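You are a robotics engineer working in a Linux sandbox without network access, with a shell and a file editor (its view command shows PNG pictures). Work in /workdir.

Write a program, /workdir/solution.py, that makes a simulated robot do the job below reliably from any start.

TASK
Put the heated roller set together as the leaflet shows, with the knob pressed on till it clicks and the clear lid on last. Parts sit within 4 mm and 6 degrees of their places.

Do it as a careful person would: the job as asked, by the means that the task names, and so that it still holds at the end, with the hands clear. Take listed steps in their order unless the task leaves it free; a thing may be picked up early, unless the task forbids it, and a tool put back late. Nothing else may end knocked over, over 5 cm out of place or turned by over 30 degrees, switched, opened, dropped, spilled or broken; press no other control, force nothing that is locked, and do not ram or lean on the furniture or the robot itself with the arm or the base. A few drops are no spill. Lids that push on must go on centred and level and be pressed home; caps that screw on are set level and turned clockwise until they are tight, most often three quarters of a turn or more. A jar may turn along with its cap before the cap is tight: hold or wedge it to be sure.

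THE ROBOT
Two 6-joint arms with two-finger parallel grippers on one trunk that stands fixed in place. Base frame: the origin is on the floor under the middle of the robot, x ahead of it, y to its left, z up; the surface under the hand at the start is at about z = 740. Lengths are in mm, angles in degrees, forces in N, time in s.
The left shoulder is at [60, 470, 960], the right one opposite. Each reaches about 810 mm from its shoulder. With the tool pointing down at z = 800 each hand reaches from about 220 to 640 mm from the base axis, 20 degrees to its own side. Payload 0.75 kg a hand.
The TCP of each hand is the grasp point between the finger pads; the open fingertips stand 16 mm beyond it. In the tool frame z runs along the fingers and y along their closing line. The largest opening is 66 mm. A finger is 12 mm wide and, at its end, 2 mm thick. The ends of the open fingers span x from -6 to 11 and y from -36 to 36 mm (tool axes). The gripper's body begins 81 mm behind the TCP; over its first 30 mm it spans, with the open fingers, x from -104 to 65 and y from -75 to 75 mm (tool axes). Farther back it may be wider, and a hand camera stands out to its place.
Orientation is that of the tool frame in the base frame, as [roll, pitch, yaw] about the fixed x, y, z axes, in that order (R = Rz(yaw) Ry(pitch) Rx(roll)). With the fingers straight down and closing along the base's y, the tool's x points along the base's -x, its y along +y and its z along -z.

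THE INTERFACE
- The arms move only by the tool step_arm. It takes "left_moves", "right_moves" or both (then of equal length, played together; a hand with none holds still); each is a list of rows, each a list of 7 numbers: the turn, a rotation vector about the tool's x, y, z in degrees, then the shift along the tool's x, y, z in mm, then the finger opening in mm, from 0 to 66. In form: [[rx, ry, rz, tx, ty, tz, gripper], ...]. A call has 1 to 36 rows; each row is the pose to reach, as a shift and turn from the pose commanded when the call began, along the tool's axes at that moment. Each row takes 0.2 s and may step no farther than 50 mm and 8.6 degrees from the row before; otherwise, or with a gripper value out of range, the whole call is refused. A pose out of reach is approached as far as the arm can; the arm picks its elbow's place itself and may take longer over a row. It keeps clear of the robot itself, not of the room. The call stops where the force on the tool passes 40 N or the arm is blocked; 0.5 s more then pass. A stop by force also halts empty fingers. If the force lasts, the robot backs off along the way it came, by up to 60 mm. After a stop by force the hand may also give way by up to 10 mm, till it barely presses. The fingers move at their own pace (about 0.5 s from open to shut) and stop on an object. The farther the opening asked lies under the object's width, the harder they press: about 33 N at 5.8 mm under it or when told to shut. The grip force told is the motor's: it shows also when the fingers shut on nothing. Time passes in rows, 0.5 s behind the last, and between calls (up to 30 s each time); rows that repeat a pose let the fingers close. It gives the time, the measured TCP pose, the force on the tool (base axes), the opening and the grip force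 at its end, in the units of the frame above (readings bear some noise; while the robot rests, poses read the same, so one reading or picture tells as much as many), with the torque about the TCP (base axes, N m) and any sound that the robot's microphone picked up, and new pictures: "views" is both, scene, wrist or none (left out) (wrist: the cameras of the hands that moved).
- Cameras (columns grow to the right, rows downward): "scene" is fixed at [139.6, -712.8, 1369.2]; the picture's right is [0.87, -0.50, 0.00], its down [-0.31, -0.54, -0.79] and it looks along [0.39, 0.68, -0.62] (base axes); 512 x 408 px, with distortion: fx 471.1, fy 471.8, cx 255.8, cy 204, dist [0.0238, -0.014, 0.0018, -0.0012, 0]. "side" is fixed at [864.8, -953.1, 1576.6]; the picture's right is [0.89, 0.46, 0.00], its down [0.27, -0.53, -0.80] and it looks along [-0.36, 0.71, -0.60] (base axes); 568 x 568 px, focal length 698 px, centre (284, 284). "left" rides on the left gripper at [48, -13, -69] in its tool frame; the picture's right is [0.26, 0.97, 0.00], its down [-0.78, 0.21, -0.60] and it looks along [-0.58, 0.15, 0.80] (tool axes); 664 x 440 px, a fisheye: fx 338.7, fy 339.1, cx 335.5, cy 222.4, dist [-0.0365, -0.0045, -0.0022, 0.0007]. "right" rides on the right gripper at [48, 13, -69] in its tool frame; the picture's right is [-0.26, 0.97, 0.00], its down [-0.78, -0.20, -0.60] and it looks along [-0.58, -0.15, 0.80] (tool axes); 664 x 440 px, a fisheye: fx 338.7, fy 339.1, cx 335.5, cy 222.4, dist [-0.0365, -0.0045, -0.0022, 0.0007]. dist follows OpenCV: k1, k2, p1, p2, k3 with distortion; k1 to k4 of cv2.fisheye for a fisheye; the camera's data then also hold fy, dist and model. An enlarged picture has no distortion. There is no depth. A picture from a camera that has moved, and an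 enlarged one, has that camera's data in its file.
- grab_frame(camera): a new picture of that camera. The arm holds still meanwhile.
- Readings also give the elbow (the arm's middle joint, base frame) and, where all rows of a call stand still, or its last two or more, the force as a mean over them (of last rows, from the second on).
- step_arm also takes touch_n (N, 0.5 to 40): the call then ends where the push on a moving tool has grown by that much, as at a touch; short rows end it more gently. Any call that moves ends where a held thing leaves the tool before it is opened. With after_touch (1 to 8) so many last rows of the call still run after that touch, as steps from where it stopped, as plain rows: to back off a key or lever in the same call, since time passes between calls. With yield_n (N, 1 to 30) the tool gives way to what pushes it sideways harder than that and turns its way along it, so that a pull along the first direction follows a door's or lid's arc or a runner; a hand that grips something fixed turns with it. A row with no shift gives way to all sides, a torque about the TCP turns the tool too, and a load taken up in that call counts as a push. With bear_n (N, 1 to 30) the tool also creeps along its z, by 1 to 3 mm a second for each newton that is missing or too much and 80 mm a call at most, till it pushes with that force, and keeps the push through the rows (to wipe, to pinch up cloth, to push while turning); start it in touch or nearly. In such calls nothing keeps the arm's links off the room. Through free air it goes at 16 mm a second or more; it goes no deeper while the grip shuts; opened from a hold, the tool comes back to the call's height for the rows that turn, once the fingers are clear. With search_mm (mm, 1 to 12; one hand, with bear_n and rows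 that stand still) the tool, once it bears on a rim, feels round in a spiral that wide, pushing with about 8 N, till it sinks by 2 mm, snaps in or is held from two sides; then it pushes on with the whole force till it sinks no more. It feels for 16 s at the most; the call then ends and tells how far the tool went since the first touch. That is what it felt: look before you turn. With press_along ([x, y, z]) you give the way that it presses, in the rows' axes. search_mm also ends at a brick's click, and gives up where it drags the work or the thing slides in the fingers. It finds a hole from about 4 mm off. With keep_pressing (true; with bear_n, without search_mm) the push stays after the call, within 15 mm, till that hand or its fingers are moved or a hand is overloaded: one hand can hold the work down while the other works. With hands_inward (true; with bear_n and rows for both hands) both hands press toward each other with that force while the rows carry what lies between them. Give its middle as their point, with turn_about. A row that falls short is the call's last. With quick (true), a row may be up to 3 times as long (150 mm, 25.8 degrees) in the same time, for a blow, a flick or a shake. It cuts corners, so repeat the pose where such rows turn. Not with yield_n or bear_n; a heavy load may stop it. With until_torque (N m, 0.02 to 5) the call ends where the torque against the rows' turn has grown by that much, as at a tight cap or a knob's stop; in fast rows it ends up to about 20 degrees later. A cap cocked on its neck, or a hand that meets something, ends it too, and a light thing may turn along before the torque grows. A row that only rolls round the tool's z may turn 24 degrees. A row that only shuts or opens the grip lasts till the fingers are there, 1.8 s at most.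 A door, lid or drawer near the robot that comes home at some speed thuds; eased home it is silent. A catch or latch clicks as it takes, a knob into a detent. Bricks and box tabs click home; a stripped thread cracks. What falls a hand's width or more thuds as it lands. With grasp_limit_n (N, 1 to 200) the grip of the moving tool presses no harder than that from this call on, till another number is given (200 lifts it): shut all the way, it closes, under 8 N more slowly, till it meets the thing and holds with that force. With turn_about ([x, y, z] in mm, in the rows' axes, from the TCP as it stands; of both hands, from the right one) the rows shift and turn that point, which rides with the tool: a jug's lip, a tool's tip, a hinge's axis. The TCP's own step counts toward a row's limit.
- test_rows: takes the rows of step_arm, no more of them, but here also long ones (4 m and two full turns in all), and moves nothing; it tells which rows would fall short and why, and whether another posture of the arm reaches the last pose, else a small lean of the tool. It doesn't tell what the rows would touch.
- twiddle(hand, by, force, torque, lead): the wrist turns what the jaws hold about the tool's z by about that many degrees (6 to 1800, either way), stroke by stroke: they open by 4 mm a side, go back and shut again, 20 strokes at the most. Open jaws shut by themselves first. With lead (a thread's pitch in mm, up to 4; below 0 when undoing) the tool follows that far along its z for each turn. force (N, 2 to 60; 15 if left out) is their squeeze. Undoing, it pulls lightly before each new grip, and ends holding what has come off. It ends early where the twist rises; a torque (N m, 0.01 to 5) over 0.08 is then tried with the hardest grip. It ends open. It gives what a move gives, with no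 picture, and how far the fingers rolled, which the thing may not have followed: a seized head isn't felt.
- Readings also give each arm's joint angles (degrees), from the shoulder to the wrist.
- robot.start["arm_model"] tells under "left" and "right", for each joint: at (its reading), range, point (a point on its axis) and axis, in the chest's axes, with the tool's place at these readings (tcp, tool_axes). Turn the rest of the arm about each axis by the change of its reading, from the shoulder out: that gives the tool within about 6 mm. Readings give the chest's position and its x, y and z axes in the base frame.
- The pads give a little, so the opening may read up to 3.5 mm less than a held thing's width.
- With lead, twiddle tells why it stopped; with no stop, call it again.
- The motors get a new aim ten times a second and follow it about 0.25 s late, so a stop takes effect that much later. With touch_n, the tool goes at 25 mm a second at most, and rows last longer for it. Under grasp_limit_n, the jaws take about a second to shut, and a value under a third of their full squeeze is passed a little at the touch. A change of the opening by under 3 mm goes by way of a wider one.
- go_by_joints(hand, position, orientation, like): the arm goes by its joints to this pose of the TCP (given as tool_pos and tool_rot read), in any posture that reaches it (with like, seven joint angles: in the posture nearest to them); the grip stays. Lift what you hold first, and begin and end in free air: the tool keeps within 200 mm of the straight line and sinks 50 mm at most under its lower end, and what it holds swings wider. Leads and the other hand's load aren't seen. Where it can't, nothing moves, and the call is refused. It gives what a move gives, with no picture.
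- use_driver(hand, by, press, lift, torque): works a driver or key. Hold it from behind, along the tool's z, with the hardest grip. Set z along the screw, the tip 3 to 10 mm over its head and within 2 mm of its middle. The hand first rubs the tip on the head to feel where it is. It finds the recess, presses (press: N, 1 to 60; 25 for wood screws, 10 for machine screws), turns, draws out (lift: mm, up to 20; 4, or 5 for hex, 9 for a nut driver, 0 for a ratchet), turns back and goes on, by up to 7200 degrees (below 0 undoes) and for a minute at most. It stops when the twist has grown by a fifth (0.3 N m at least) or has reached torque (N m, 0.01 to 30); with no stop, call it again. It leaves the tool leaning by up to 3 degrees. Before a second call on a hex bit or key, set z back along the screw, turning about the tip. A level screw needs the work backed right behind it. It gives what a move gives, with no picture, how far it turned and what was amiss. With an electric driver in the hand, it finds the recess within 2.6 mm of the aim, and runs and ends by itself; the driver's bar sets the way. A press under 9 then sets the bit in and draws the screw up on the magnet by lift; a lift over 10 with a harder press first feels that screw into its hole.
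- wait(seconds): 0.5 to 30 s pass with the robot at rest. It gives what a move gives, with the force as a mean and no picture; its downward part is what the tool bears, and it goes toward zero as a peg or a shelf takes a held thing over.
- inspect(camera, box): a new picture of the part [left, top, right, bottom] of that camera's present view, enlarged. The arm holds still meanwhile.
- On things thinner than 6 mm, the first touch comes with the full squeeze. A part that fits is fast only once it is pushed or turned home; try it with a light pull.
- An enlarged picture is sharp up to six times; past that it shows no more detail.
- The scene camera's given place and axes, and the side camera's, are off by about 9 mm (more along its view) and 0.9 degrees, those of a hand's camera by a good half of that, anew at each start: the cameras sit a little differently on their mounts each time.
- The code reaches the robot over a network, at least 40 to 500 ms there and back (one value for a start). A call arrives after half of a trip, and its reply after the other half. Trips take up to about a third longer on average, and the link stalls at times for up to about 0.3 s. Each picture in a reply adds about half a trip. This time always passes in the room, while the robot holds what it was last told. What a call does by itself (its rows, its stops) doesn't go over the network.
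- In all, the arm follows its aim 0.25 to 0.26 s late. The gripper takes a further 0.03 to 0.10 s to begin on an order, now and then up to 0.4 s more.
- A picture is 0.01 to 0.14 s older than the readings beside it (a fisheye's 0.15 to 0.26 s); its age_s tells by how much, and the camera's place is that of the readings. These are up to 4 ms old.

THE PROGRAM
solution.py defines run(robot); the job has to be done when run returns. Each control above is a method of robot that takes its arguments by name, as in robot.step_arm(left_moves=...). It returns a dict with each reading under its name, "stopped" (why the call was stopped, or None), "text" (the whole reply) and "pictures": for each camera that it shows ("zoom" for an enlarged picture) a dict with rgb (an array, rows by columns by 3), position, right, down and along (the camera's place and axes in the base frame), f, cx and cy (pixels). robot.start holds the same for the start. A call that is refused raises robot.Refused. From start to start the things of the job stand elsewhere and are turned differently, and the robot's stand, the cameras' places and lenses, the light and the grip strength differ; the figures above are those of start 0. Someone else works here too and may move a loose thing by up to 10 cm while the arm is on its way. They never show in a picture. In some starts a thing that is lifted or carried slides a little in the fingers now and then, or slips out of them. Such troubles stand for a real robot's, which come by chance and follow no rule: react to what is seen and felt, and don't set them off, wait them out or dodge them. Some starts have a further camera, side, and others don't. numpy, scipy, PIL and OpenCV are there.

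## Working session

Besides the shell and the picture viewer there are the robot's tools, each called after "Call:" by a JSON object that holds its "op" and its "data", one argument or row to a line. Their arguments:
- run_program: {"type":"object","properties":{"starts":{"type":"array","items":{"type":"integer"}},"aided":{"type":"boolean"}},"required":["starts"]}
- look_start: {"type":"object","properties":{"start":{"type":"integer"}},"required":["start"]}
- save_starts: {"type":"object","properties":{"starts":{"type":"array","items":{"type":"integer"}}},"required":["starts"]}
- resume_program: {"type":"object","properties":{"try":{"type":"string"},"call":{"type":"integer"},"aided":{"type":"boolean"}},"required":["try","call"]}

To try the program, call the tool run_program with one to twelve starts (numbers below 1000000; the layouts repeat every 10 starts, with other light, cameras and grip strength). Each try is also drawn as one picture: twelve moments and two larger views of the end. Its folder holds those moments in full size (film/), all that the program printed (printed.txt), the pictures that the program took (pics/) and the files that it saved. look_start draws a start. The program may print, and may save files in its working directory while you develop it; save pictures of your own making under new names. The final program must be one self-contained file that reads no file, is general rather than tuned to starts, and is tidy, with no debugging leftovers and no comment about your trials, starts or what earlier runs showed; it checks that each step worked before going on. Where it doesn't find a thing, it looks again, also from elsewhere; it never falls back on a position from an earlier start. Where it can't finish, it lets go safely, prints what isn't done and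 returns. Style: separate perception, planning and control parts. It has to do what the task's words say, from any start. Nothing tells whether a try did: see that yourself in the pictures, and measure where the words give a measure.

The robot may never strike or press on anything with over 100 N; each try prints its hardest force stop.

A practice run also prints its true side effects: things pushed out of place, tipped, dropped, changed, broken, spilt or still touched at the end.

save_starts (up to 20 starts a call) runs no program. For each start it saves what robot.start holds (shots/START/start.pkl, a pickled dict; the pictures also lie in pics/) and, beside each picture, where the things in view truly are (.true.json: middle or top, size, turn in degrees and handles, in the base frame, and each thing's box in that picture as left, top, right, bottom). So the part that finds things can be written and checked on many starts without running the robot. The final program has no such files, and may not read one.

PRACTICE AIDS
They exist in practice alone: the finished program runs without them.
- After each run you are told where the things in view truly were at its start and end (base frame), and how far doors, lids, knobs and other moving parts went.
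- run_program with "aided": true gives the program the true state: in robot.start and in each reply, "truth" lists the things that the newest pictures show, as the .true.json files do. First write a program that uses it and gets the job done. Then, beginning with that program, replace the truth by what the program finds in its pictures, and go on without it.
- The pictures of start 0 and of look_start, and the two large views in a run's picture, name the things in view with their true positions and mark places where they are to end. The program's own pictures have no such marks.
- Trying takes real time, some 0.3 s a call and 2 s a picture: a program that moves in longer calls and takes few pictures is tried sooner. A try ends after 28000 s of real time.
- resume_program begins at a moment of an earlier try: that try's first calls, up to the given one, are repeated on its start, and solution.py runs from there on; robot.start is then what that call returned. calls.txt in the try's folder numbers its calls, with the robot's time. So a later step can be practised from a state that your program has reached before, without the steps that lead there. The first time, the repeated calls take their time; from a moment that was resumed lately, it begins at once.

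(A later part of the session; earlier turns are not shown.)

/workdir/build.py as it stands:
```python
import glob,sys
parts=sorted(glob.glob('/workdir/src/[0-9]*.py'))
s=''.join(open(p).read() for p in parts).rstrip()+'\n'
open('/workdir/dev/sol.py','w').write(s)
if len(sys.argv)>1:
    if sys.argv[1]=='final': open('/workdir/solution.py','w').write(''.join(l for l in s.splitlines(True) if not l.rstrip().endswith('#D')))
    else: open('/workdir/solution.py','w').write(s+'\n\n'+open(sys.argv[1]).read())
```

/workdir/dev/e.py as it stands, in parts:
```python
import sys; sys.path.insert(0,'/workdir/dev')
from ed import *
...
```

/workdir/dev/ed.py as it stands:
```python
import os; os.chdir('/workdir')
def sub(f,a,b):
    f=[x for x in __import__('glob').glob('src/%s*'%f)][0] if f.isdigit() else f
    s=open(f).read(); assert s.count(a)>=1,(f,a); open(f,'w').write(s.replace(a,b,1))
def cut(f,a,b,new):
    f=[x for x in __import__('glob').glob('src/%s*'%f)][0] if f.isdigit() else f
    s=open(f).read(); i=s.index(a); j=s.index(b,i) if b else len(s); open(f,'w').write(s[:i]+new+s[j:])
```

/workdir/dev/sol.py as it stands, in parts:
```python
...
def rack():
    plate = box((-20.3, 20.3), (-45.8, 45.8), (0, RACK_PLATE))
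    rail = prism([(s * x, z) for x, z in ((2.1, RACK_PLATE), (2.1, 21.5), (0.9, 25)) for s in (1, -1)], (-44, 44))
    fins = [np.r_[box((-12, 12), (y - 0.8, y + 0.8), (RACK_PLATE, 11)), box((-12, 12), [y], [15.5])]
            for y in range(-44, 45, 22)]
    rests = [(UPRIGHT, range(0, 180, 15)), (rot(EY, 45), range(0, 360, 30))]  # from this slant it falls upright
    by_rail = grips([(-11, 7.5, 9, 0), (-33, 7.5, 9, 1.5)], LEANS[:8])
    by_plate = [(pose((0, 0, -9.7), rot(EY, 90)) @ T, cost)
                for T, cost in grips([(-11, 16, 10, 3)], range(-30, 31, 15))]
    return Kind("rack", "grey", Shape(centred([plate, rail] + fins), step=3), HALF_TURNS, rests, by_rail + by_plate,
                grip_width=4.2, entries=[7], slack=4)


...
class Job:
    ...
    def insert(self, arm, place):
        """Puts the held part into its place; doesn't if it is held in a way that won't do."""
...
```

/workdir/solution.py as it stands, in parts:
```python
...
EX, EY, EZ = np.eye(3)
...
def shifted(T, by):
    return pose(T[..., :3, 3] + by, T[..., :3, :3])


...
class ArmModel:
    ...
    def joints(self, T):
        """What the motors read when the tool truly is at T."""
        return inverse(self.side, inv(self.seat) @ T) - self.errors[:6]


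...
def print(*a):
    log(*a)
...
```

```bash
cd /workdir; python3 - <<'E'
import sys; sys.path.insert(0,'/workdir/dev')
from ed import *
sub('30',"grip_width=4.2, entries=[7], slack=4)","grip_width=4.2, entries=[7], slack=3.3)")
E
cat src/00_head.py src/10_geometry.py src/20_robot.py
```

```text
"""Puts the heated roller set together: rollers, clip rack, clips, knob and, last, the lid.

Lengths are in mm and angles in degrees. Poses are 4 x 4 matrices in the robot's base frame.
"""
import collections
import copy
import functools
import itertools

import cv2
import numpy as np
from scipy.optimize import least_squares
from scipy.spatial import ConvexHull
from scipy.spatial.transform import Rotation


# ======================================================================================
# Geometry
# ======================================================================================

EX, EY, EZ = np.eye(3)


def rot(axis, degrees):
    """The rotation about an axis by an angle, or by each of several."""
    turn = np.asarray(degrees, float)[..., None] * np.asarray(axis, float)
    return Rotation.from_rotvec(turn.reshape(-1, 3), degrees=True).as_matrix().reshape(turn.shape[:-1] + (3, 3))


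def rotvec(R):
    """The rotation vector of R, in degrees."""
    R = R[..., :3, :3]
    return Rotation.from_matrix(R.reshape(-1, 3, 3)).as_rotvec(degrees=True).reshape(R.shape[:-1])


def norm(v):
    return np.linalg.norm(v, axis=-1)


def unit(v):
    return v / np.maximum(norm(v), 1e-9)[..., None]


def angle(a, b):
    return np.degrees(np.arccos(np.clip((unit(a) * unit(b)).sum(-1), -1, 1)))


def heading(v):
    return np.degrees(np.arctan2(v[..., 1], v[..., 0]))


def pose(p=(0, 0, 0), R=np.eye(3)):
    T = np.zeros(np.broadcast_shapes(np.shape(p)[:-1], R.shape[:-2]) + (4, 4))
    T[..., :3, :3], T[..., :3, 3], T[..., 3, 3] = R, p, 1
    return T


def spin(axis, degrees):
    return pose(R=rot(axis, degrees))


def inv(T):
    R = T[..., :3, :3].swapaxes(-1, -2)
    return pose(-(R @ T[..., :3, 3:])[..., 0], R)


def apply(T, points):
    return np.asarray(points, float) @ T[:3, :3].T + T[:3, 3]


def shifted(T, by):
    return pose(T[..., :3, 3] + by, T[..., :3, :3])


def nudged(T, x):
    """T shifted by x[:3] and turned about its own origin by x[3:] degrees, in the outer axes."""
    return pose(T[..., :3, 3] + x[..., :3], rot(x[..., 3:], 1.0) @ T[..., :3, :3])


def offset(A, B):
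    """The shift and turn that take pose A to pose B, in the outer axes."""
    turn = rotvec(B[..., :3, :3] @ A[..., :3, :3].swapaxes(-1, -2))
    return np.concatenate([B[..., :3, 3] - A[..., :3, 3], turn], -1)


def turn_between(a, b):
    return rot(unit(np.cross(a, b)), angle(a, b))


def unspun(T, like):
    """T, turned about its own z until it is as near to another pose as it gets."""
    return pose(T[:3, 3], turn_between(like[:3, 2], T[:3, 2]) @ like[:3, :3])


def ramp(x, low, high):
    return np.clip((x - low) / (high - low), 0, 1)


def box(x, y, z):
    return np.array(list(itertools.product(x, y, z)), float)


def disc(radius, z, centre=(0, 0), sides=24):
    a = np.linspace(0, 2 * np.pi, sides, endpoint=False)
    return np.c_[centre[0] + radius * np.cos(a), centre[1] + radius * np.sin(a), np.full(sides, float(z))]


def lathe(profile, centre=(0, 0), sides=24):
    return np.concatenate([disc(r, z, centre, sides) for r, z in profile])


def prism(profile, y):
    return np.array([(x, v, z) for x, z in profile for v in y], float)


def mirrored(pieces):
    return [piece * (s, 1, 1) for piece in pieces for s in (1, -1)]


def loop(corners, step):
    """Points along a closed polygon, and its direction at each."""
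    points, along = [], []
    for a, b in zip(corners, np.roll(corners, -1, 0)):
        n = max(1, round(norm(b - a) / step))
        points += [a + (b - a) * (i + 0.5) / n for i in range(n)]
        along += [unit(b - a)] * n
    return np.array(points), np.array(along)


def rectangle(x, y, z):
    return box(x, y, [z])[[0, 2, 3, 1]]


class Drawing:
    """Closed lines on a surface; each runs anticlockwise round its colour, as seen from above."""

    def __init__(self, polygons, colour, step):
        self.edge, self.along = map(np.concatenate, zip(*[loop(corners, step) for corners in polygons]))
        self.colour, self.sharp = colour, np.ones(len(self.edge), bool)

    def edges_from(self, eye):
        out = unit(np.cross(self.along, eye - self.edge))
        return self.edge, self.along, out, np.ones(len(out), bool)


class Shape:
    """A rigid body made of convex pieces, with points sampled along its edges."""

    def __init__(self, pieces, colour=None, step=2.0):
        self.pieces, self.colour = [np.asarray(p, float) for p in pieces], colour
        self.corners = np.concatenate(self.pieces)
        planes, samples, owner = [], [], []
        for k, piece in enumerate(self.pieces):
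            hull = ConvexHull(piece)
            planes.append(np.unique(hull.equations.round(5), axis=0))
            for f, neighbours in enumerate(hull.neighbors):
                for corner, g in enumerate(neighbours):
                    na, nb = hull.equations[[f, g], :3]
                    if g < f or na @ nb > 0.9999:
                        continue
                    a, b = piece[np.delete(hull.simplices[f], corner)]
                    n = max(1, round(np.linalg.norm(b - a) / step))
                    samples += [(a + (b - a) * (i + 0.5) / n, unit(b - a), na, nb) for i in range(n)]
                    owner += [k] * n
        self.planes = np.concatenate(planes)
        self.first = np.cumsum([0] + [len(p) for p in planes[:-1]])
        samples = np.array(samples)
        depth = self._depths(samples[:, 0])
        depth[np.arange(len(owner)), owner] = np.inf
        self.edge, self.along, self.face_a, self.face_b = samples[depth.min(1) > 0.05].transpose(1, 0, 2)
        self.sharp = (self.face_a * self.face_b).sum(1) < 0.6

    def _depths(self, points):
        return np.maximum.reduceat(points @ self.planes[:, :3].T + self.planes[:, 3], self.first, axis=1)

    def distance(self, points):
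        """A lower bound of each point's distance from the body; negative inside."""
        return self._depths(points).min(1)

    def hides(self, eye, points, margin=0.0, short=0.4):
        """Whether the body, grown by the margin, lies between the eye and each point."""
        ray = points - eye
        reach = np.linalg.norm(ray, axis=1)
        rate = (ray / reach[:, None]) @ self.planes[:, :3].T
        rate[np.abs(rate) < 1e-9] = 1e-9
        t = -(self.planes[:, :3] @ eye + self.planes[:, 3] - margin) / rate
        enter = np.maximum.reduceat(np.where(rate < 0, t, -np.inf), self.first, axis=1)
        leave = np.minimum.reduceat(np.where(rate > 0, t, np.inf), self.first, axis=1)
        return ((enter < leave) & (leave > 0) & (enter < reach[:, None] - short)).any(1)

    def edges_from(self, eye):
        """Visible edge points, their tangents and outward directions, and which are on the outline."""
        sight = eye - self.edge
        front_a, front_b = (self.face_a * sight).sum(1) > 0, (self.face_b * sight).sum(1) > 0
        contour = front_a != front_b
        take = contour | front_a & front_b & self.sharp
        take[take] = ~self.hides(eye, self.edge[take], margin=-0.05)
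        points, along = self.edge[take], self.along[take]
        out = unit(np.cross(along, sight[take]))
        out *= np.where((out * (self.face_a + self.face_b)[take]).sum(1) < 0, -1, 1)[:, None]
        return points, along, out, contour[take] & ~self.hides(eye, points + 0.3 * out, short=-1e3)


class Relief:
    """The height of whatever stands at each place."""

    CORNER, SIZE = np.array([-150.0, -800.0]), (1100, 1600)

    def __init__(self, pieces):
        self.pieces, self.maps = sorted(pieces, key=lambda piece: piece[:, 2].max()), {}

    def _map(self, margin):
        if margin not in self.maps:
            heights = self.maps[margin] = np.zeros(self.SIZE, np.float32)
            for piece in self.pieces:
                outline = cv2.convexHull(np.round(piece[:, 1::-1] - self.CORNER[::-1]).astype(np.int32))
                cv2.fillConvexPoly(heights, outline, piece[:, 2].max())
                cv2.polylines(heights, [outline], True, piece[:, 2].max(), max(1, 2 * margin))
        return self.maps[margin]

    def height(self, points, margin=0):
        cells = np.clip(np.round(points[..., :2] - self.CORNER).astype(int), 0, np.array(self.SIZE) - 1)
        return self._map(margin)[cells[..., 0], cells[..., 1]]

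    def gap(self, poses, points, margin):
        """For each pose, how far the points are above all things, these grown sideways by the margin."""
        placed = points @ poses[..., :3, :3].swapaxes(-1, -2) + poses[..., None, :3, 3]
        return (placed[..., 2] - self.height(placed, margin)).min(-1)


# ======================================================================================
# What is known of the robot
# ======================================================================================

SIDE_SIGN = {"left": 1, "right": -1}
UPPER_ARM, FOREARM, HAND = np.array([59.55, 0.0, 300.0]), 300.0, 199.9
WRIST_TO_TOOL = rot(EY, 90)
JOINT_LOW = np.array([-100, -90, 19, -120, 14, -170])
JOINT_HIGH = np.array([100, 67.5, 165, 120, 121, 170])
FULL_OPENING = 66.0
TABLE_HEIGHT = 740.0


def shoulder(side):
    return np.array([60.0, 470.0 * SIDE_SIGN[side], 960.0])


def forward(side, q):
    """The tool's pose at these joint angles."""
    m = -SIDE_SIGN[side]
    R = rot(EZ, m * q[..., 0]) @ rot(EY, q[..., 1])
    p = shoulder(side) + R @ UPPER_ARM
    R = R @ rot(EY, q[..., 2] - 90)
    p = p + FOREARM * R[..., 0]
    R = R @ rot(EX, m * q[..., 3]) @ rot(EY, q[..., 4]) @ rot(EX, m * q[..., 5])
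    return pose(p + HAND * R[..., 0], R @ WRIST_TO_TOOL)


def inverse(side, T):
    """The joint angles for a tool pose, elbow up; out of reach, the elbow comes out straight."""
    m = -SIDE_SIGN[side]
    wrist = T[..., :3, 3] - HAND * T[..., :3, 2] - shoulder(side)
    upper, crank = norm(UPPER_ARM), angle(UPPER_ARM, EZ)
    bend = np.arccos(np.clip((norm(wrist) ** 2 - upper ** 2 - FOREARM ** 2) / (2 * upper * FOREARM), -1, 1))
    lift = angle(wrist, EZ) - crank - np.degrees(np.arctan2(FOREARM * np.sin(bend), upper + FOREARM * np.cos(bend)))
    waist, elbow = heading(wrist), np.degrees(bend) + crank
    W = rot(EY, 90 - lift - elbow) @ rot(EZ, -waist) @ T[..., :3, :3] @ WRIST_TO_TOOL.T
    twist = np.degrees(np.arctan2(W[..., 1, 0], -W[..., 2, 0]))
    roll = np.degrees(np.arctan2(W[..., 0, 1], W[..., 0, 2]))
    return np.stack([m * waist, lift, elbow, m * twist, angle(W[..., 0], EX), m * roll], -1)


def jacobian(side, q, tool=np.eye(4)):
    """Shift and turn of a frame on the tool for one degree of each joint; 6 x 6."""
    return offset(forward(side, q) @ tool, forward(side, q + 0.01 * np.eye(6)) @ tool).T / 0.01


def joint_room(q):
    """How far the joints are from the ends of their useful ranges; negative beyond them."""
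    return np.minimum(q - JOINT_LOW, JOINT_HIGH - q).min(-1)


def hand_turn(bearing, lean=0.0, roll=0.0):
    """The tool pointing down, leaning out toward a bearing, its camera on the near side but for the roll."""
    return rot(EZ, bearing) @ rot(EY, 180 - np.asarray(lean, float)) @ rot(EZ, roll)


class ArmModel:
    """An arm's kinematics with its errors: joint offsets, the camera's mount and the seat of the shoulder."""

    SPREAD = np.array([1, 1, 1, 2, 2, 4] + [4, 4, 4, 0.6, 0.6, 0.6] + [1.5, 1.5, 1.5, 0.6, 0.6, 0.01])

    def __init__(self, side, errors=np.zeros(18)):
        self.side = side
        self.correct(errors)

    def correct(self, errors):
        s, origin = SIDE_SIGN[self.side], pose(shoulder(self.side))
        along, right = unit(np.array([-0.577, 0.1518 * s, 0.8025])), unit(np.array([0.2544 * s, 0.9671, 0]))
        mount = pose((48.2, -12.8 * s, -69.3), np.stack([right, np.cross(along, right), along], 1))
        self.errors, self.mount = errors, nudged(mount, errors[6:12])
        self.seat = nudged(origin, errors[12:]) @ inv(origin)

    def tool(self, q):
        """Where the tool truly is when the motors read q."""
        return self.seat @ forward(self.side, q + self.errors[:6])

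    def camera(self, q):
        return self.tool(q) @ self.mount

    def joints(self, T):
        """What the motors read when the tool truly is at T."""
        return inverse(self.side, inv(self.seat) @ T) - self.errors[:6]


def section(z, x, y):
    return box(x, y, [z])


FINGER_SECTIONS = [section(16.5, (-2.5, 8.5), (0, 2)), section(0, (-7, 10.5), (0, 7)),
                   section(-40, (-24, 20), (3, 27)), section(-50, (-28, 28), (4, 27)),
                   section(-74, (-22, 22), (5, 27))]
FINGER = Shape([np.r_[a, b] for a, b in zip(FINGER_SECTIONS, FINGER_SECTIONS[1:])], step=3)
PALM = Shape([box((-21, 21), (-76, 76), (-100, -73)), box((-40, 35), (-45, 45), (-140, -85)),
              box((-43, 43), (-43, 43), (-230, -130)), box((-116, -58), (-26, 26), (-140, -94)),
              box((-60, -38), (-20, 20), (-150, -110))], step=12)
CAMERA_HOUSING = {side: Shape([box((39, 67), (-13 * s - 13, -13 * s + 13), (-92, -66)),
                               box((20, 55), (-13 * s - 8, -13 * s + 8), (-105, -80))], step=7)
                  for side, s in SIDE_SIGN.items()}
PLATFORM = Shape([box((-300, 172), (-750, 750), (770, 835))], step=500)


def finger_poses(opening):
    """Each finger's frame in the tool's; the second is a mirror image of the first."""
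    return [pose((0, s * opening / 2, 0), np.diag([1.0, s, 1.0])) for s in (1, -1)]


def hand_points(side, opening):
    """Points along the edges of the hand, in the tool frame."""
    finger = np.r_[FINGER.corners, FINGER.edge[::2]]
    body = [points for shape in (PALM, CAMERA_HOUSING[side]) for points in (shape.corners, shape.edge)]
    return np.concatenate([apply(T, finger) for T in finger_poses(opening)] + body)
```

```bash
cd /workdir; cat src/40_vision.py src/60_planning.py
```

```text
# ======================================================================================
# Perception: pictures, and fitting known shapes to them
# ======================================================================================

def blurred(image, sigma):
    return cv2.GaussianBlur(np.asarray(image, np.float32), (0, 0), sigma)


def evened(rgb):
    """The colours over the brightness round about, so that edges in light and shade compare."""
    rgb = blurred(rgb, 0.6)
    return rgb / (blurred(rgb.mean(-1), 6) + 20)[..., None]


class Picture:
    """A hand camera's picture, placed in the base frame through its arm's model."""

    LENS_RADIUS = 340

    def __init__(self, data, model, joints, opening):
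        self.rgb, self.model, self.joints, self.opening = np.asarray(data["rgb"]), model, joints, opening
        self.focal = np.array([data["f"], data.get("fy", data["f"])], float)
        self.centre = np.array([data["cx"], data["cy"]], float)
        self.fisheye = np.r_[1, data["dist"]] if data.get("model") == "fisheye" else None
        if self.fisheye is None:
            self.rgb = cv2.resize(self.rgb, None, fx=0.5, fy=0.5, interpolation=cv2.INTER_AREA)
            self.focal, self.centre = self.focal / 2, (self.centre - 0.5) / 2
        self.evened, self.screens = evened(self.rgb), []
        self.place()

    def place(self):
        self.pose = self.model.camera(self.joints)
        self.eye, self.tool = self.pose[:3, 3], self.model.tool(self.joints)

    def project(self, points):
        local = (points - self.eye) @ self.pose[:3, :3]
        if self.fisheye is None:
            return local[..., :2] / np.maximum(local[..., 2:], 1e-3) * self.focal + self.centre
        across = np.maximum(np.hypot(local[..., 0], local[..., 1]), 1e-9)
        theta = np.arctan2(across, local[..., 2])
        bent = theta * np.polyval(self.fisheye[::-1], np.minimum(theta, 1.3) ** 2)
        return local[..., :2] * (bent / across)[..., None] * self.focal + self.centre

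    def rays(self, pixels):
        u = (pixels - self.centre) / self.focal
        if self.fisheye is not None:
            theta = bent = np.maximum(norm(u), 1e-9)
            for _ in range(6):
                theta = bent / np.polyval(self.fisheye[::-1], theta ** 2)
            u = u * (np.tan(theta) / bent)[..., None]
        return unit(np.concatenate([u, np.ones_like(u[..., :1])], -1)) @ self.pose[:3, :3].T

    def sample(self, image, points):
        """The image's values where the points appear."""
        pixels = self.project(points).reshape(-1, 2)
        count, width = len(pixels), 256
        grid = np.resize(np.clip(pixels, -9, 9999), (count // width + 1, width, 2)).astype(np.float32)
        values = cv2.remap(image, grid, None, cv2.INTER_LINEAR).reshape((-1,) + image.shape[2:])
        return values[:count].reshape(points.shape[:-1] + image.shape[2:])

    def behind(self, parts):
        """The same picture, with what these parts hide left out of account."""
        picture = copy.copy(self)
        picture.screens = list(parts)
        return picture

    def shows(self, points):
        """Whether each point lies within the picture and isn't behind a finger or a screening part."""
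        pixels = self.project(points)
        inside = (pixels > 1).all(1) & (pixels < np.array(self.rgb.shape[1::-1]) - 2).all(1)
        if self.fisheye is not None:
            inside &= norm(pixels - self.centre) < self.LENS_RADIUS
        for finger in finger_poses(self.opening):
            back = inv(self.tool @ finger)
            inside[inside] = ~FINGER.hides(apply(back, self.eye), apply(back, points[inside]), 1.0)
        sights = unit(points - self.eye)
        for part in self.screens:
            back, near = inv(part.pose), inside & (norm(np.cross(sights, part.middle - self.eye)) < part.kind.radius)
            inside[near] = ~part.kind.shape.hides(apply(back, self.eye), apply(back, points[near]), short=2.0)
        return inside

    def clear(self):
        """1 where the picture shows the room, 0 where the fingers or the lens's rim are."""
        rows, columns = self.rgb.shape[:2]
        pixels = np.stack(np.meshgrid(np.arange(1.5, columns, 4), np.arange(1.5, rows, 4)), -1)
        shown = self.shows(self.eye + 200 * self.rays(pixels.reshape(-1, 2))).reshape(pixels.shape[:2])
        return cv2.resize(shown.astype(np.float32), (columns, rows), interpolation=cv2.INTER_NEAREST)


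TINTS = {"purple": (0.85, -1.35, 0.5), "teal": (-1.1, 1.1, 0), "pink": (1, -0.8, -0.2), "amber": (0.6, 0.2, -0.8)}
CONTRAST = np.array([[0.17, 0.17, 0.17], [1.0, -1.0, 0.0], [0.0, -0.8, 0.8]])


def edge_response(profile, colour, outline):
    """How well each place along profiles across an edge looks like that edge."""
    if colour == "bright line":
        bright = profile.mean(-1)
        return bright[:, 3:-3] - (bright[:, :-6] + bright[:, 6:]) / 2 - np.abs(bright[:, :-6] - bright[:, 6:]) / 4
    change = (profile[:, 1:-5] + profile[:, 2:-4] - profile[:, 4:-2] - profile[:, 5:-1]) / 2
    contrast = norm(change @ CONTRAST.T)
    return np.where(outline[:, None], change @ TINTS[colour], contrast / 2) if colour in TINTS else contrast


def find_edges(picture, feature, T, reach):
    """Looks across each of a feature's edges, up to the reach, for the edge in the picture.

    Gives the points, the directions looked along, how far along them the edges lie, how clear they are,
    how finely they are seen, and which are on the outline.
    """
    points, along, out, outline = feature.edges_from(apply(inv(T), picture.eye))
    points, along, out = apply(T, points), along @ T[:3, :3].T, out @ T[:3, :3].T
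    seen = picture.shows(np.r_[points - reach / 2 * out, points + reach / 2 * out]).reshape(2, -1).all(0)
    points, along, out, outline = points[seen], along[seen], out[seen], outline[seen]
    pixel = norm(points - picture.eye) / picture.focal[0]
    step = np.maximum(0.7 * pixel, reach / 10)
    half = int(np.ceil(reach / step.min(initial=reach))) + 1
    shifts = step[:, None] * np.arange(-half - 3, half + 4)
    lines = points[:, None] + shifts[..., None] * out[:, None]
    beside = 1.2 * step[:, None, None] * along[:, None]
    profile = picture.sample(picture.evened, np.stack([lines - beside, lines, lines + beside])).mean(0)
    response, shifts = edge_response(profile, feature.colour, outline), shifts[:, 3:-3]
    before, peak, after = response[:, :-2], response[:, 1:-1], response[:, 2:]
    found = shifts[:, 1:-1] + step[:, None] * (before - after) / np.minimum(2 * (before - 2 * peak + after), -1e-9)
    peak = peak * (peak >= np.maximum(before, after)) * (np.abs(found) < reach)
    best = np.arange(len(points)), (np.sqrt(np.maximum(peak, 0)) / (1 + (found / reach) ** 2)).argmax(1)
    strength = ramp(peak[best], 0.02, 0.07)
    return points, out, np.where(strength > 0, found[best], 0), strength, np.maximum(0.6 * pixel, 0.25), outline


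def fit_pose(features, T, pictures, reaches, spread=(30, 30, 30, 30, 30, 30), prior=None):
    """Moves the pose until the features' edges lie on the pictures'; also gives the share of outline that does.

    The spread, in the outer axes, is how far the pose may well lie from the prior.
    """
    prior = T if prior is None else prior
    stiffness = np.diag(1 / np.array(spread, float) ** 2) if np.ndim(spread) == 1 else np.linalg.inv(spread)
    share = 0.0
    for reach in reaches:
        found = [find_edges(picture, feature, T, reach) for picture in pictures for feature in features]
        points, out, miss, strength, blur, outline = map(np.concatenate, zip(*found))
        if outline.sum() < 10:
            return T, 0.0
        J, trust = np.c_[out, np.radians(np.cross(points - T[:3, 3], out))], np.where(outline, 0.25, 0.08) * strength
        x, pull = np.zeros(6), offset(T, prior)
        for slack in reach / np.array([1, 2, 4, 6, 6]):
            weight = trust / (blur ** 2 + slack ** 2) / (1 + (miss - J @ x) ** 2 / (blur ** 2 + slack ** 2) / 2) ** 2
            x = np.linalg.solve((J.T * weight) @ J + stiffness, J.T @ (weight * miss) + stiffness @ pull)
        T, share = nudged(T, x), float(np.mean((strength * (np.abs(miss - J @ x) < 2.5 * blur))[outline]))
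    return T, share


def level_grid(frame, xs, ys, z=0.0):
    """Points of a level grid in a frame; rows run along x."""
    X, Y = np.meshgrid(xs, ys, indexing="ij")
    return apply(frame, np.stack([X, Y, np.full_like(X, z)], -1))


def find_heater(picture, guess, shift, turn):
    """The heater's pose as this picture alone has it, from its rings; None if they aren't seen."""
    cell, half = 2.0, np.array([135.0, 135.0])
    xs, ys = (np.arange(-h - shift, h + shift, cell) for h in half)
    grid = level_grid(guess, xs, ys)
    tints = picture.sample(picture.evened, grid) @ np.transpose([TINTS[rings.colour] for rings in RINGS])
    view = (np.clip(tints, -0.1, 0.5) * picture.sample(picture.clear, grid)[..., None]).astype(np.float32)
    plane = level_grid(np.eye(4), *(np.arange(-h, h, cell) for h in half))
    best = (-np.inf,)
    for yaw, scale in itertools.product(np.arange(-turn, turn + 1, 3), (0.91, 0.955, 1, 1.045, 1.09)):
        local, layers = plane @ rot(EZ, yaw) / scale, []
        for kind, posts in POSTS.items():
            off = np.min([norm(local[..., :2] - post) for post in posts], 0) - RING_RADIUS[kind]
            ring, round_it = np.abs(off) < 3, (off > 4) & (off < 9)
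            layers.append(ring / ring.sum() - round_it / round_it.sum())
        score = cv2.matchTemplate(view, np.stack(layers, -1).astype(np.float32), cv2.TM_CCORR)
        best = max(best, (score.max(), yaw, scale, np.unravel_index(score.argmax(), score.shape)))
    _, yaw, scale, at = best
    T = guess @ pose((*(np.array(at) * cell - shift), 0), rot(EZ, yaw))
    T = shifted(T, (T[:3, 3] - picture.eye) * (1 / scale - 1))
    T, share = fit_pose(RINGS, T, [picture], (4, 4, 3, 2, 1.5, 1.5))
    return T if share > 0.4 else None


def refit_heater(picture, heater):
    """The heater's pose as one picture has it, if it is about where it was and enough of it shows; else None."""
    T, share = fit_pose(RINGS + [DECK_EDGE], heater, [picture], (6, 4, 3, 2, 1.5, 1.5), (2, 2, 0.7, 0.2, 0.2, 0.7))
    return T if share > 0.45 else None


def sighting_error(model, joints, heater, seen):
    """How far the heater, as the camera has seen it, lies from its pose; in units of the noise."""
    return offset(heater, model.camera(joints) @ seen) / np.array([0.4, 0.4, 0.4, 0.1, 0.1, 0.07])


def calibrate(sightings, models, heater):
    """Fits the arms' errors and the heater's place to sightings (side, joints, heater in camera)."""
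    def unpack(x):
        return pose(x[:3], rot(EZ, x[3])), dict(zip(models, x[4:].reshape(len(models), -1)))

    def residuals(x):
        T, errors = unpack(x)
        rows = [errors[side] / ArmModel.SPREAD for side in models] + [[(x[2] + TABLE_LEVEL - TABLE_HEIGHT) / 3]]
        for side in models:
            mine = [s[1:] for s in sightings if s[0] == side]
            if mine:
                joints, seen = map(np.array, zip(*mine))
                rows.append(sighting_error(ArmModel(side, errors[side]), joints, T, seen).ravel())
        return np.concatenate(rows)

    start = np.concatenate([heater[:3, 3], [heading(heater[:3, 0])]] + [m.errors for m in models.values()])
    heater, errors = unpack(least_squares(residuals, start, loss="soft_l1", f_scale=2.0).x)
    for side, model in models.items():
        model.correct(errors[side])
    return heater


# ======================================================================================
# Planning
# ======================================================================================

def eased(t):
    return 0.5 - 0.5 * np.cos(np.pi * np.clip(t, 0, 1))


def in_range(path, *ends):
    """A path held within the joints' ranges, or within its ends where these lie beyond them."""
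    return np.clip(path, np.min([JOINT_LOW, *ends], 0), np.max([JOINT_HIGH, *ends], 0))


def plan_swing(model, start, goal, points, relief):
    """A path of joint positions, arched as high as is needed to keep the points clear."""
    def arch(t, lift):
        delay = 0.15 if lift else 0.0
        rise = lift * eased(np.minimum(t, 1 - t) / 0.3)
        level = start + np.outer(eased((t - delay) / (1 - 2 * delay)), goal - start)
        return in_range(level + np.outer(rise, [0, -1, 0, 0, 0.8, 0]), start, goal)

    t, options = np.linspace(0, 1, 61), []
    ends = relief.gap(model.tool(np.array([start, goal])), points, 14)
    wanted = np.minimum(16, np.minimum(ends[0] - 2 + 150 * t ** 2, ends[1] - 2 + 150 * (1 - t) ** 2))
    for lift in (0, 3, 6, 10, 15, 21, 28):
        tools = model.tool(arch(t, lift))
        options.append((min(0, (relief.gap(tools, points, 14) - wanted).min()), -lift, offset(tools[:-1], tools[1:])))
        if options[-1][0] == 0:
            break
    _, lift, steps = max(options, key=lambda option: option[:2])
    rows = len(steps) * max(norm(steps[:, :3]).max() / 42, norm(steps[:, 3:]).max() / 7.8)
    return arch(np.linspace(0, 1, max(3, int(rows) + 1) + 1)[1:], -lift)


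def plan_path(model, start, goal, points, relief):
    """A path of joint positions that rises clear of all things, swings over them and comes down at the goal."""
    def rise(q):
        T = model.tool(q)
        height = np.clip(8 - relief.gap(T, points, 14), 0, 130)
        steps = eased(np.linspace(0, 1, int(np.ceil(height / 20)) + 1))
        return in_range(model.joints(shifted(T, np.outer(height * steps, EZ))), q)

    up, down = rise(start), rise(goal)[::-1]
    return np.r_[up[1:], plan_swing(model, up[-1], down[0], points, relief), down[1:]]


def strain(q):
    """What a posture costs: more as the elbow straightens or the wrist lines up, and without bound out of range."""
    cost = 6 * ramp(q[..., 2], 58, 20) ** 3 + 1.5 * ramp(q[..., 4], 32, 14) ** 2 + 0.5 * ramp(joint_room(q), 8, 0)
    return np.where(joint_room(q) > 0, cost, np.inf)


STAND_OFF, PICK_ROOM = 55.0, 11.0
EXTRA_MOVE, AWKWARD = 3.0, 9.0


def hold_cost(model, kind, tools, relief, picking):
    """What it costs to pick up a part, or to put it in its place, with the tool at each of these poses."""
    flat, cost = tools.reshape(-1, 4, 4), np.full(tools.size // 16, np.inf)
    near = norm(flat[:, :3, 3] - HAND * flat[:, :3, 2] - shoulder(model.side)) < 630
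    live = np.flatnonzero(near & (flat[:, 2, 2] < -0.2))
    back = [0, 0.3, 1] if picking else [0]
    stages = [flat[live] @ pose(-STAND_OFF * share * EZ) for share in back]
    q = model.joints(np.array([stages[0], stages[-1], shifted(flat[live], EZ * (40 if picking else kind.hover_height))]))
    cost[live] = (0.6 if picking else 1.0) * strain(q[0]) + 0.25 * strain(q[1:]).sum(0)
    cost[live[np.abs(q - q[0]).max((0, 2)) > 50]] = np.inf
    points = hand_points(model.side, kind.grip_width + PICK_ROOM if picking else kind.release_opening)
    live = live[np.isfinite(cost[live])]
    for margin, height, price in ((7, 2.5, 0.6), (4, 2.0, 1.5), (2, 1.0, 3.0), (1, 0.5, np.inf)):
        gap = np.min([relief.gap(flat[live] @ pose(-STAND_OFF * share * EZ), points, margin) for share in back], 0)
        live = live[gap < height]
        cost[live] += price
    return cost.reshape(tools.shape[:-2])


class Station:
    """A pose of a part, with the best way for each arm to hold it there in each grip."""

    def __init__(self, models, kind, goal, relief):
        tools = (goal.pose @ kind.twins) @ kind.grips[:, None]
        costs = np.array([hold_cost(model, kind, tools, relief, goal.on_ground) for model in models])
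        self.goal, self.tool = goal, tools[np.arange(len(tools)), costs.argmin(2)]
        self.cost = costs.min(2) + kind.grip_cost / 2 + goal.cost


def free_spots(bench, kind, relief, count):
    """Places on the mat, spread over it, where a part can be set down."""
    cells = level_grid(np.eye(4), np.arange(*MAT[0], 10), np.arange(*MAT[1], 10), MAT_LEVEL).reshape(-1, 3)
    spots = apply(bench.frame, cells[within(MAT, cells, min(kind.radius, 60))])
    spots = spots[relief.height(spots, int(np.hypot(kind.width, kind.length) / 2) + 12) < spots[:, 2] + 2]
    chosen, worth = [], -norm(spots - apply(bench.heater, (-180, -60, MAT_LEVEL)))
    while len(chosen) < count and np.isfinite(worth).any():
        chosen.append(spots[worth.argmax()])
        worth[norm(spots - chosen[-1]) < 45] = -np.inf
    return chosen


Goal = collections.namedtuple("Goal", "pose on_ground cost")
Move = collections.namedtuple("Move", "cost part arm tool end", defaults=(None, None, None))


def goals_in_place(bench, place):
    return [Goal(bench.pose_of(place) @ slant, False, cost) for slant, cost in PLACES[place][0].slants]


def goals_on_mat(bench, kind, relief, turns, count):
    spots = free_spots(bench, kind, relief, count)
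    return [Goal(kind.standing_on(spot, R), True, 0.0) for spot in spots for R in turns]


def plan_moves(models, bench, part, goals, ignoring=()):
    """The first move of the cheapest way to get a part to one of the goals, by way of the mat where that is better."""
    kind, relief = part.kind, Relief(bench.pieces(without=[part, *ignoring]))
    start = Station(models, kind, Goal(part.pose, True, 0.0), relief)
    ends = [(Station(models, kind, goal, relief), 0.0) for goal in goals if np.isfinite(start.cost).any()]
    if not any(np.isfinite(end.cost).any() for end, _ in ends):
        return Move(np.inf, part)

    def onward(station):
        return min(((station.cost + end.cost).min() + rest, k) for k, (end, rest) in enumerate(ends))

    for good_enough, turns, count in ((EXTRA_MOVE + 1.5, kind.uprights, 14), (4 * EXTRA_MOVE, kind.rests, 4)):
        if onward(start)[0] > good_enough:
            stops = [Station(models, kind, goal, relief) for goal in goals_on_mat(bench, kind, relief, turns, count)]
            ends += [(stop, onward(stop)[0] + EXTRA_MOVE) for stop in stops]
    cost, k = onward(start)
    best = np.unravel_index((start.cost + ends[k][0].cost).argmin(), start.cost.shape)
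    return Move(cost, part, best[0], start.tool[best], ends[k][0].goal)


def with_room(models, bench, move, goals, depth=2):
    """This move, or that of a loose neighbour out of the hand's way where that makes it much easier."""
    part = move.part
    near = [other for other in bench.loose() if other is not part]
    near.sort(key=lambda other: norm(other.middle - part.middle))
    for count, neighbour in enumerate(near[:8] if depth and move.cost > AWKWARD else [], 1):
        freed = plan_moves(models, bench, part, goals, ignoring=near[:count])
        if freed.cost + EXTRA_MOVE < move.cost:
            hand = hand_points(models[freed.arm].side, FULL_OPENING)
            room = Relief(bench.pieces() + [apply(freed.tool, np.r_[hand, hand - STAND_OFF * EZ])])
            spots = goals_on_mat(bench, neighbour.kind, room, neighbour.kind.uprights, 10)
            away = with_room(models, bench, plan_moves(models, bench, neighbour, spots), spots, depth - 1)
            return min(move, away._replace(cost=away.cost + EXTRA_MOVE + freed.cost), key=lambda option: option.cost)
    return move


def plan_next(models, bench, place):
    """The next move toward filling a place, what has fallen on the heater coming first; None for want of a part."""
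    kind, options = PLACES[place][0], []
    for part in bench.strays() or bench.loose(kind):
        goals = goals_in_place(bench, place)
        if part.kind is not kind or bench.strays()[1:]:
            goals = goals_on_mat(bench, part.kind, Relief(bench.pieces(without=[part])), part.kind.uprights, 10)
        options.append((plan_moves(models, bench, part, goals), goals))
    return with_room(models, bench, *min(options, key=lambda option: option[0].cost)) if options else None


LOOK_TURNS = np.array([hand_turn(bearing, lean, roll) for lean in (0, 12, 24, 36, 48)
                       for bearing in (range(0, 360, 30) if lean else [0]) for roll in range(0, 360, 30)])
LINE_OF_SIGHT = unit(np.array([0, -0.2, 1.0]))


def viewpoints(model, target, distances):
    """Joint angles at which the camera has the target in the clear part of its picture."""
    aim = np.array([apply(model.mount, d * LINE_OF_SIGHT) for d in distances])
    tools = pose(target - np.einsum("nij,dj->dni", LOOK_TURNS, aim), LOOK_TURNS).reshape(-1, 4, 4)
    q = model.joints(tools)
    return q[(joint_room(q) > 2) & (q[:, 2] > 28)]


def close_views(model, now, middle, radius, relief, count):
    """Joint angles from which to see a thing well, near the present ones and from different sides."""
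    q = viewpoints(model, middle, np.array([170, 210, 260]) + radius / 2)
    q = q[relief.gap(model.tool(q), hand_points(model.side, FULL_OPENING), 14) > 12]
    sights = model.camera(q)[:, :3, 3] - middle
    line = middle + np.linspace(0.15, 1, 30)[:, None, None] * sights
    hidden = (relief.height(line, 6) > line[..., 2]).any(0)
    cost, chosen = np.abs(angle(sights, EZ) - 30) / 10 + norm(sights) / 60 + 5 * hidden, []
    for _ in range(count if len(q) else 0):
        best = (cost + np.abs(q - now).max(1) / 30).argmin()
        now, cost = q[best], cost + 6 * ramp(angle(sights, sights[best]), 45, 15)
        chosen.append(now)
    return chosen


def lookouts(side):
    """Joint angles from which an arm sees the middle of the bench from high up."""
    return [inverse(side, pose((x, SIDE_SIGN[side] * y, TABLE_HEIGHT + 300), hand_turn(0)))
            for x, y in ((400, 100), (330, 40), (420, 250))]


SURVEYS = [[(320, 130, 0), (450, 130, 0), (530, 240, 0), (560, 380, 0), (450, 390, 0), (320, 390, 0)],
           [(360, 60, -40), (500, 170, -70), (520, 300, -100), (520, 450, 40), (400, 470, 20), (300, 260, -60)],
           [(400, 40, 30), (510, 170, 20), (540, 300, 70), (560, 430, -40), (430, 310, -140), (300, 330, 60)]]


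def survey_views(model, bench, round_number):
    """Joint angles from which an arm sees its half of the bench; other ones in each of three rounds."""
    side = SIDE_SIGN[model.side]
    q = np.array([model.joints(pose((x, side * y, bench.frame[2, 3] + 217), hand_turn(side * bearing)))
                  for x, y, bearing in SURVEYS[round_number % len(SURVEYS)]])
    return q[joint_room(q) > 0]


def calibration_views(model, heater, count):
    """Views of the deck that together tell most about the arm's errors."""
    q = viewpoints(model, heater[:3, 3], (230, 280, 340))
    cameras, tools = model.camera(q), model.tool(q)
    q = q[(angle(cameras[:, :3, 3] - heater[:3, 3], EZ) < 48) & (tools[:, 2, 3] > heater[2, 3] + 125)
          & (apply(inv(heater), tools[:, :3, 3])[:, 0] < 40) & (np.abs(tools[:, 1, 3]) < 400)]
    seen = inv(model.camera(q)) @ heater
    changed = [ArmModel(model.side, model.errors + 0.01 * e) for e in np.diag(ArmModel.SPREAD)]
    J = np.stack([sighting_error(m, q, heater, seen) / 0.01 for m in changed], -1)
    gains, known, chosen = J.swapaxes(1, 2) @ J, np.eye(len(changed)), []
    for _ in range(count):
        chosen.append(np.trace(np.linalg.inv(known + gains), axis1=1, axis2=2).argmin())
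        known = known + gains[chosen[-1]]
    return sorted(q[chosen], key=lambda joints: abs(joints[5] + 170))
```

```bash
cd /workdir; python3 build.py final; python3 -c "import ast;ast.parse(open('solution.py').read())"; wc solution.py; awk 'length>120' solution.py; grep -n "print(\|#D\|open(\|pickle\|truth" solution.py; python3 -m pyflakes solution.py 2>&1 | head; cp solution.py dev/final_v2.py
```

```text
 1912 12037 97305 solution.py
    q = model.joints(np.array([stages[0], stages[-1], shifted(flat[live], EZ * (40 if picking else kind.hover_height))]))
1911:        print("The hands couldn't be taken away: %s." % job.trouble)
1912:    print(job.report())
python3.13: No module named pyflakes
```

```bash
cd /workdir; python3 - <<'E'
import sys; sys.path.insert(0,'/workdir/dev')
from ed import *
sub('60',"""    q = model.joints(np.array([stages[0], stages[-1], shifted(flat[live], EZ * (40 if picking else kind.hover_height))]))
""","""    lifted = shifted(flat[live], EZ * (40 if picking else kind.hover_height))
    q = model.joints(np.array([stages[0], stages[-1], lifted]))
""")
E
python3 build.py final; awk 'length>120' solution.py; cp solution.py dev/final_v2.py
python3 - <<'E'
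import ast,collections,re
s=open('/workdir/solution.py').read(); t=ast.parse(s)
names=collections.Counter(re.findall(r'[A-Za-z_]\w*',s))
for n in ast.walk(t):
    if isinstance(n,(ast.FunctionDef,ast.ClassDef)) and names[n.name]<2: print('unused',n.name)
    if isinstance(n,ast.Name) and isinstance(n.ctx,ast.Store) and names[n.id]<2: print('unused var',n.id)
    if isinstance(n,ast.Attribute) and isinstance(n.ctx,ast.Store) and names[n.attr]<2: print('unused attr',n.attr)
E
```

```text
unused __str__
```

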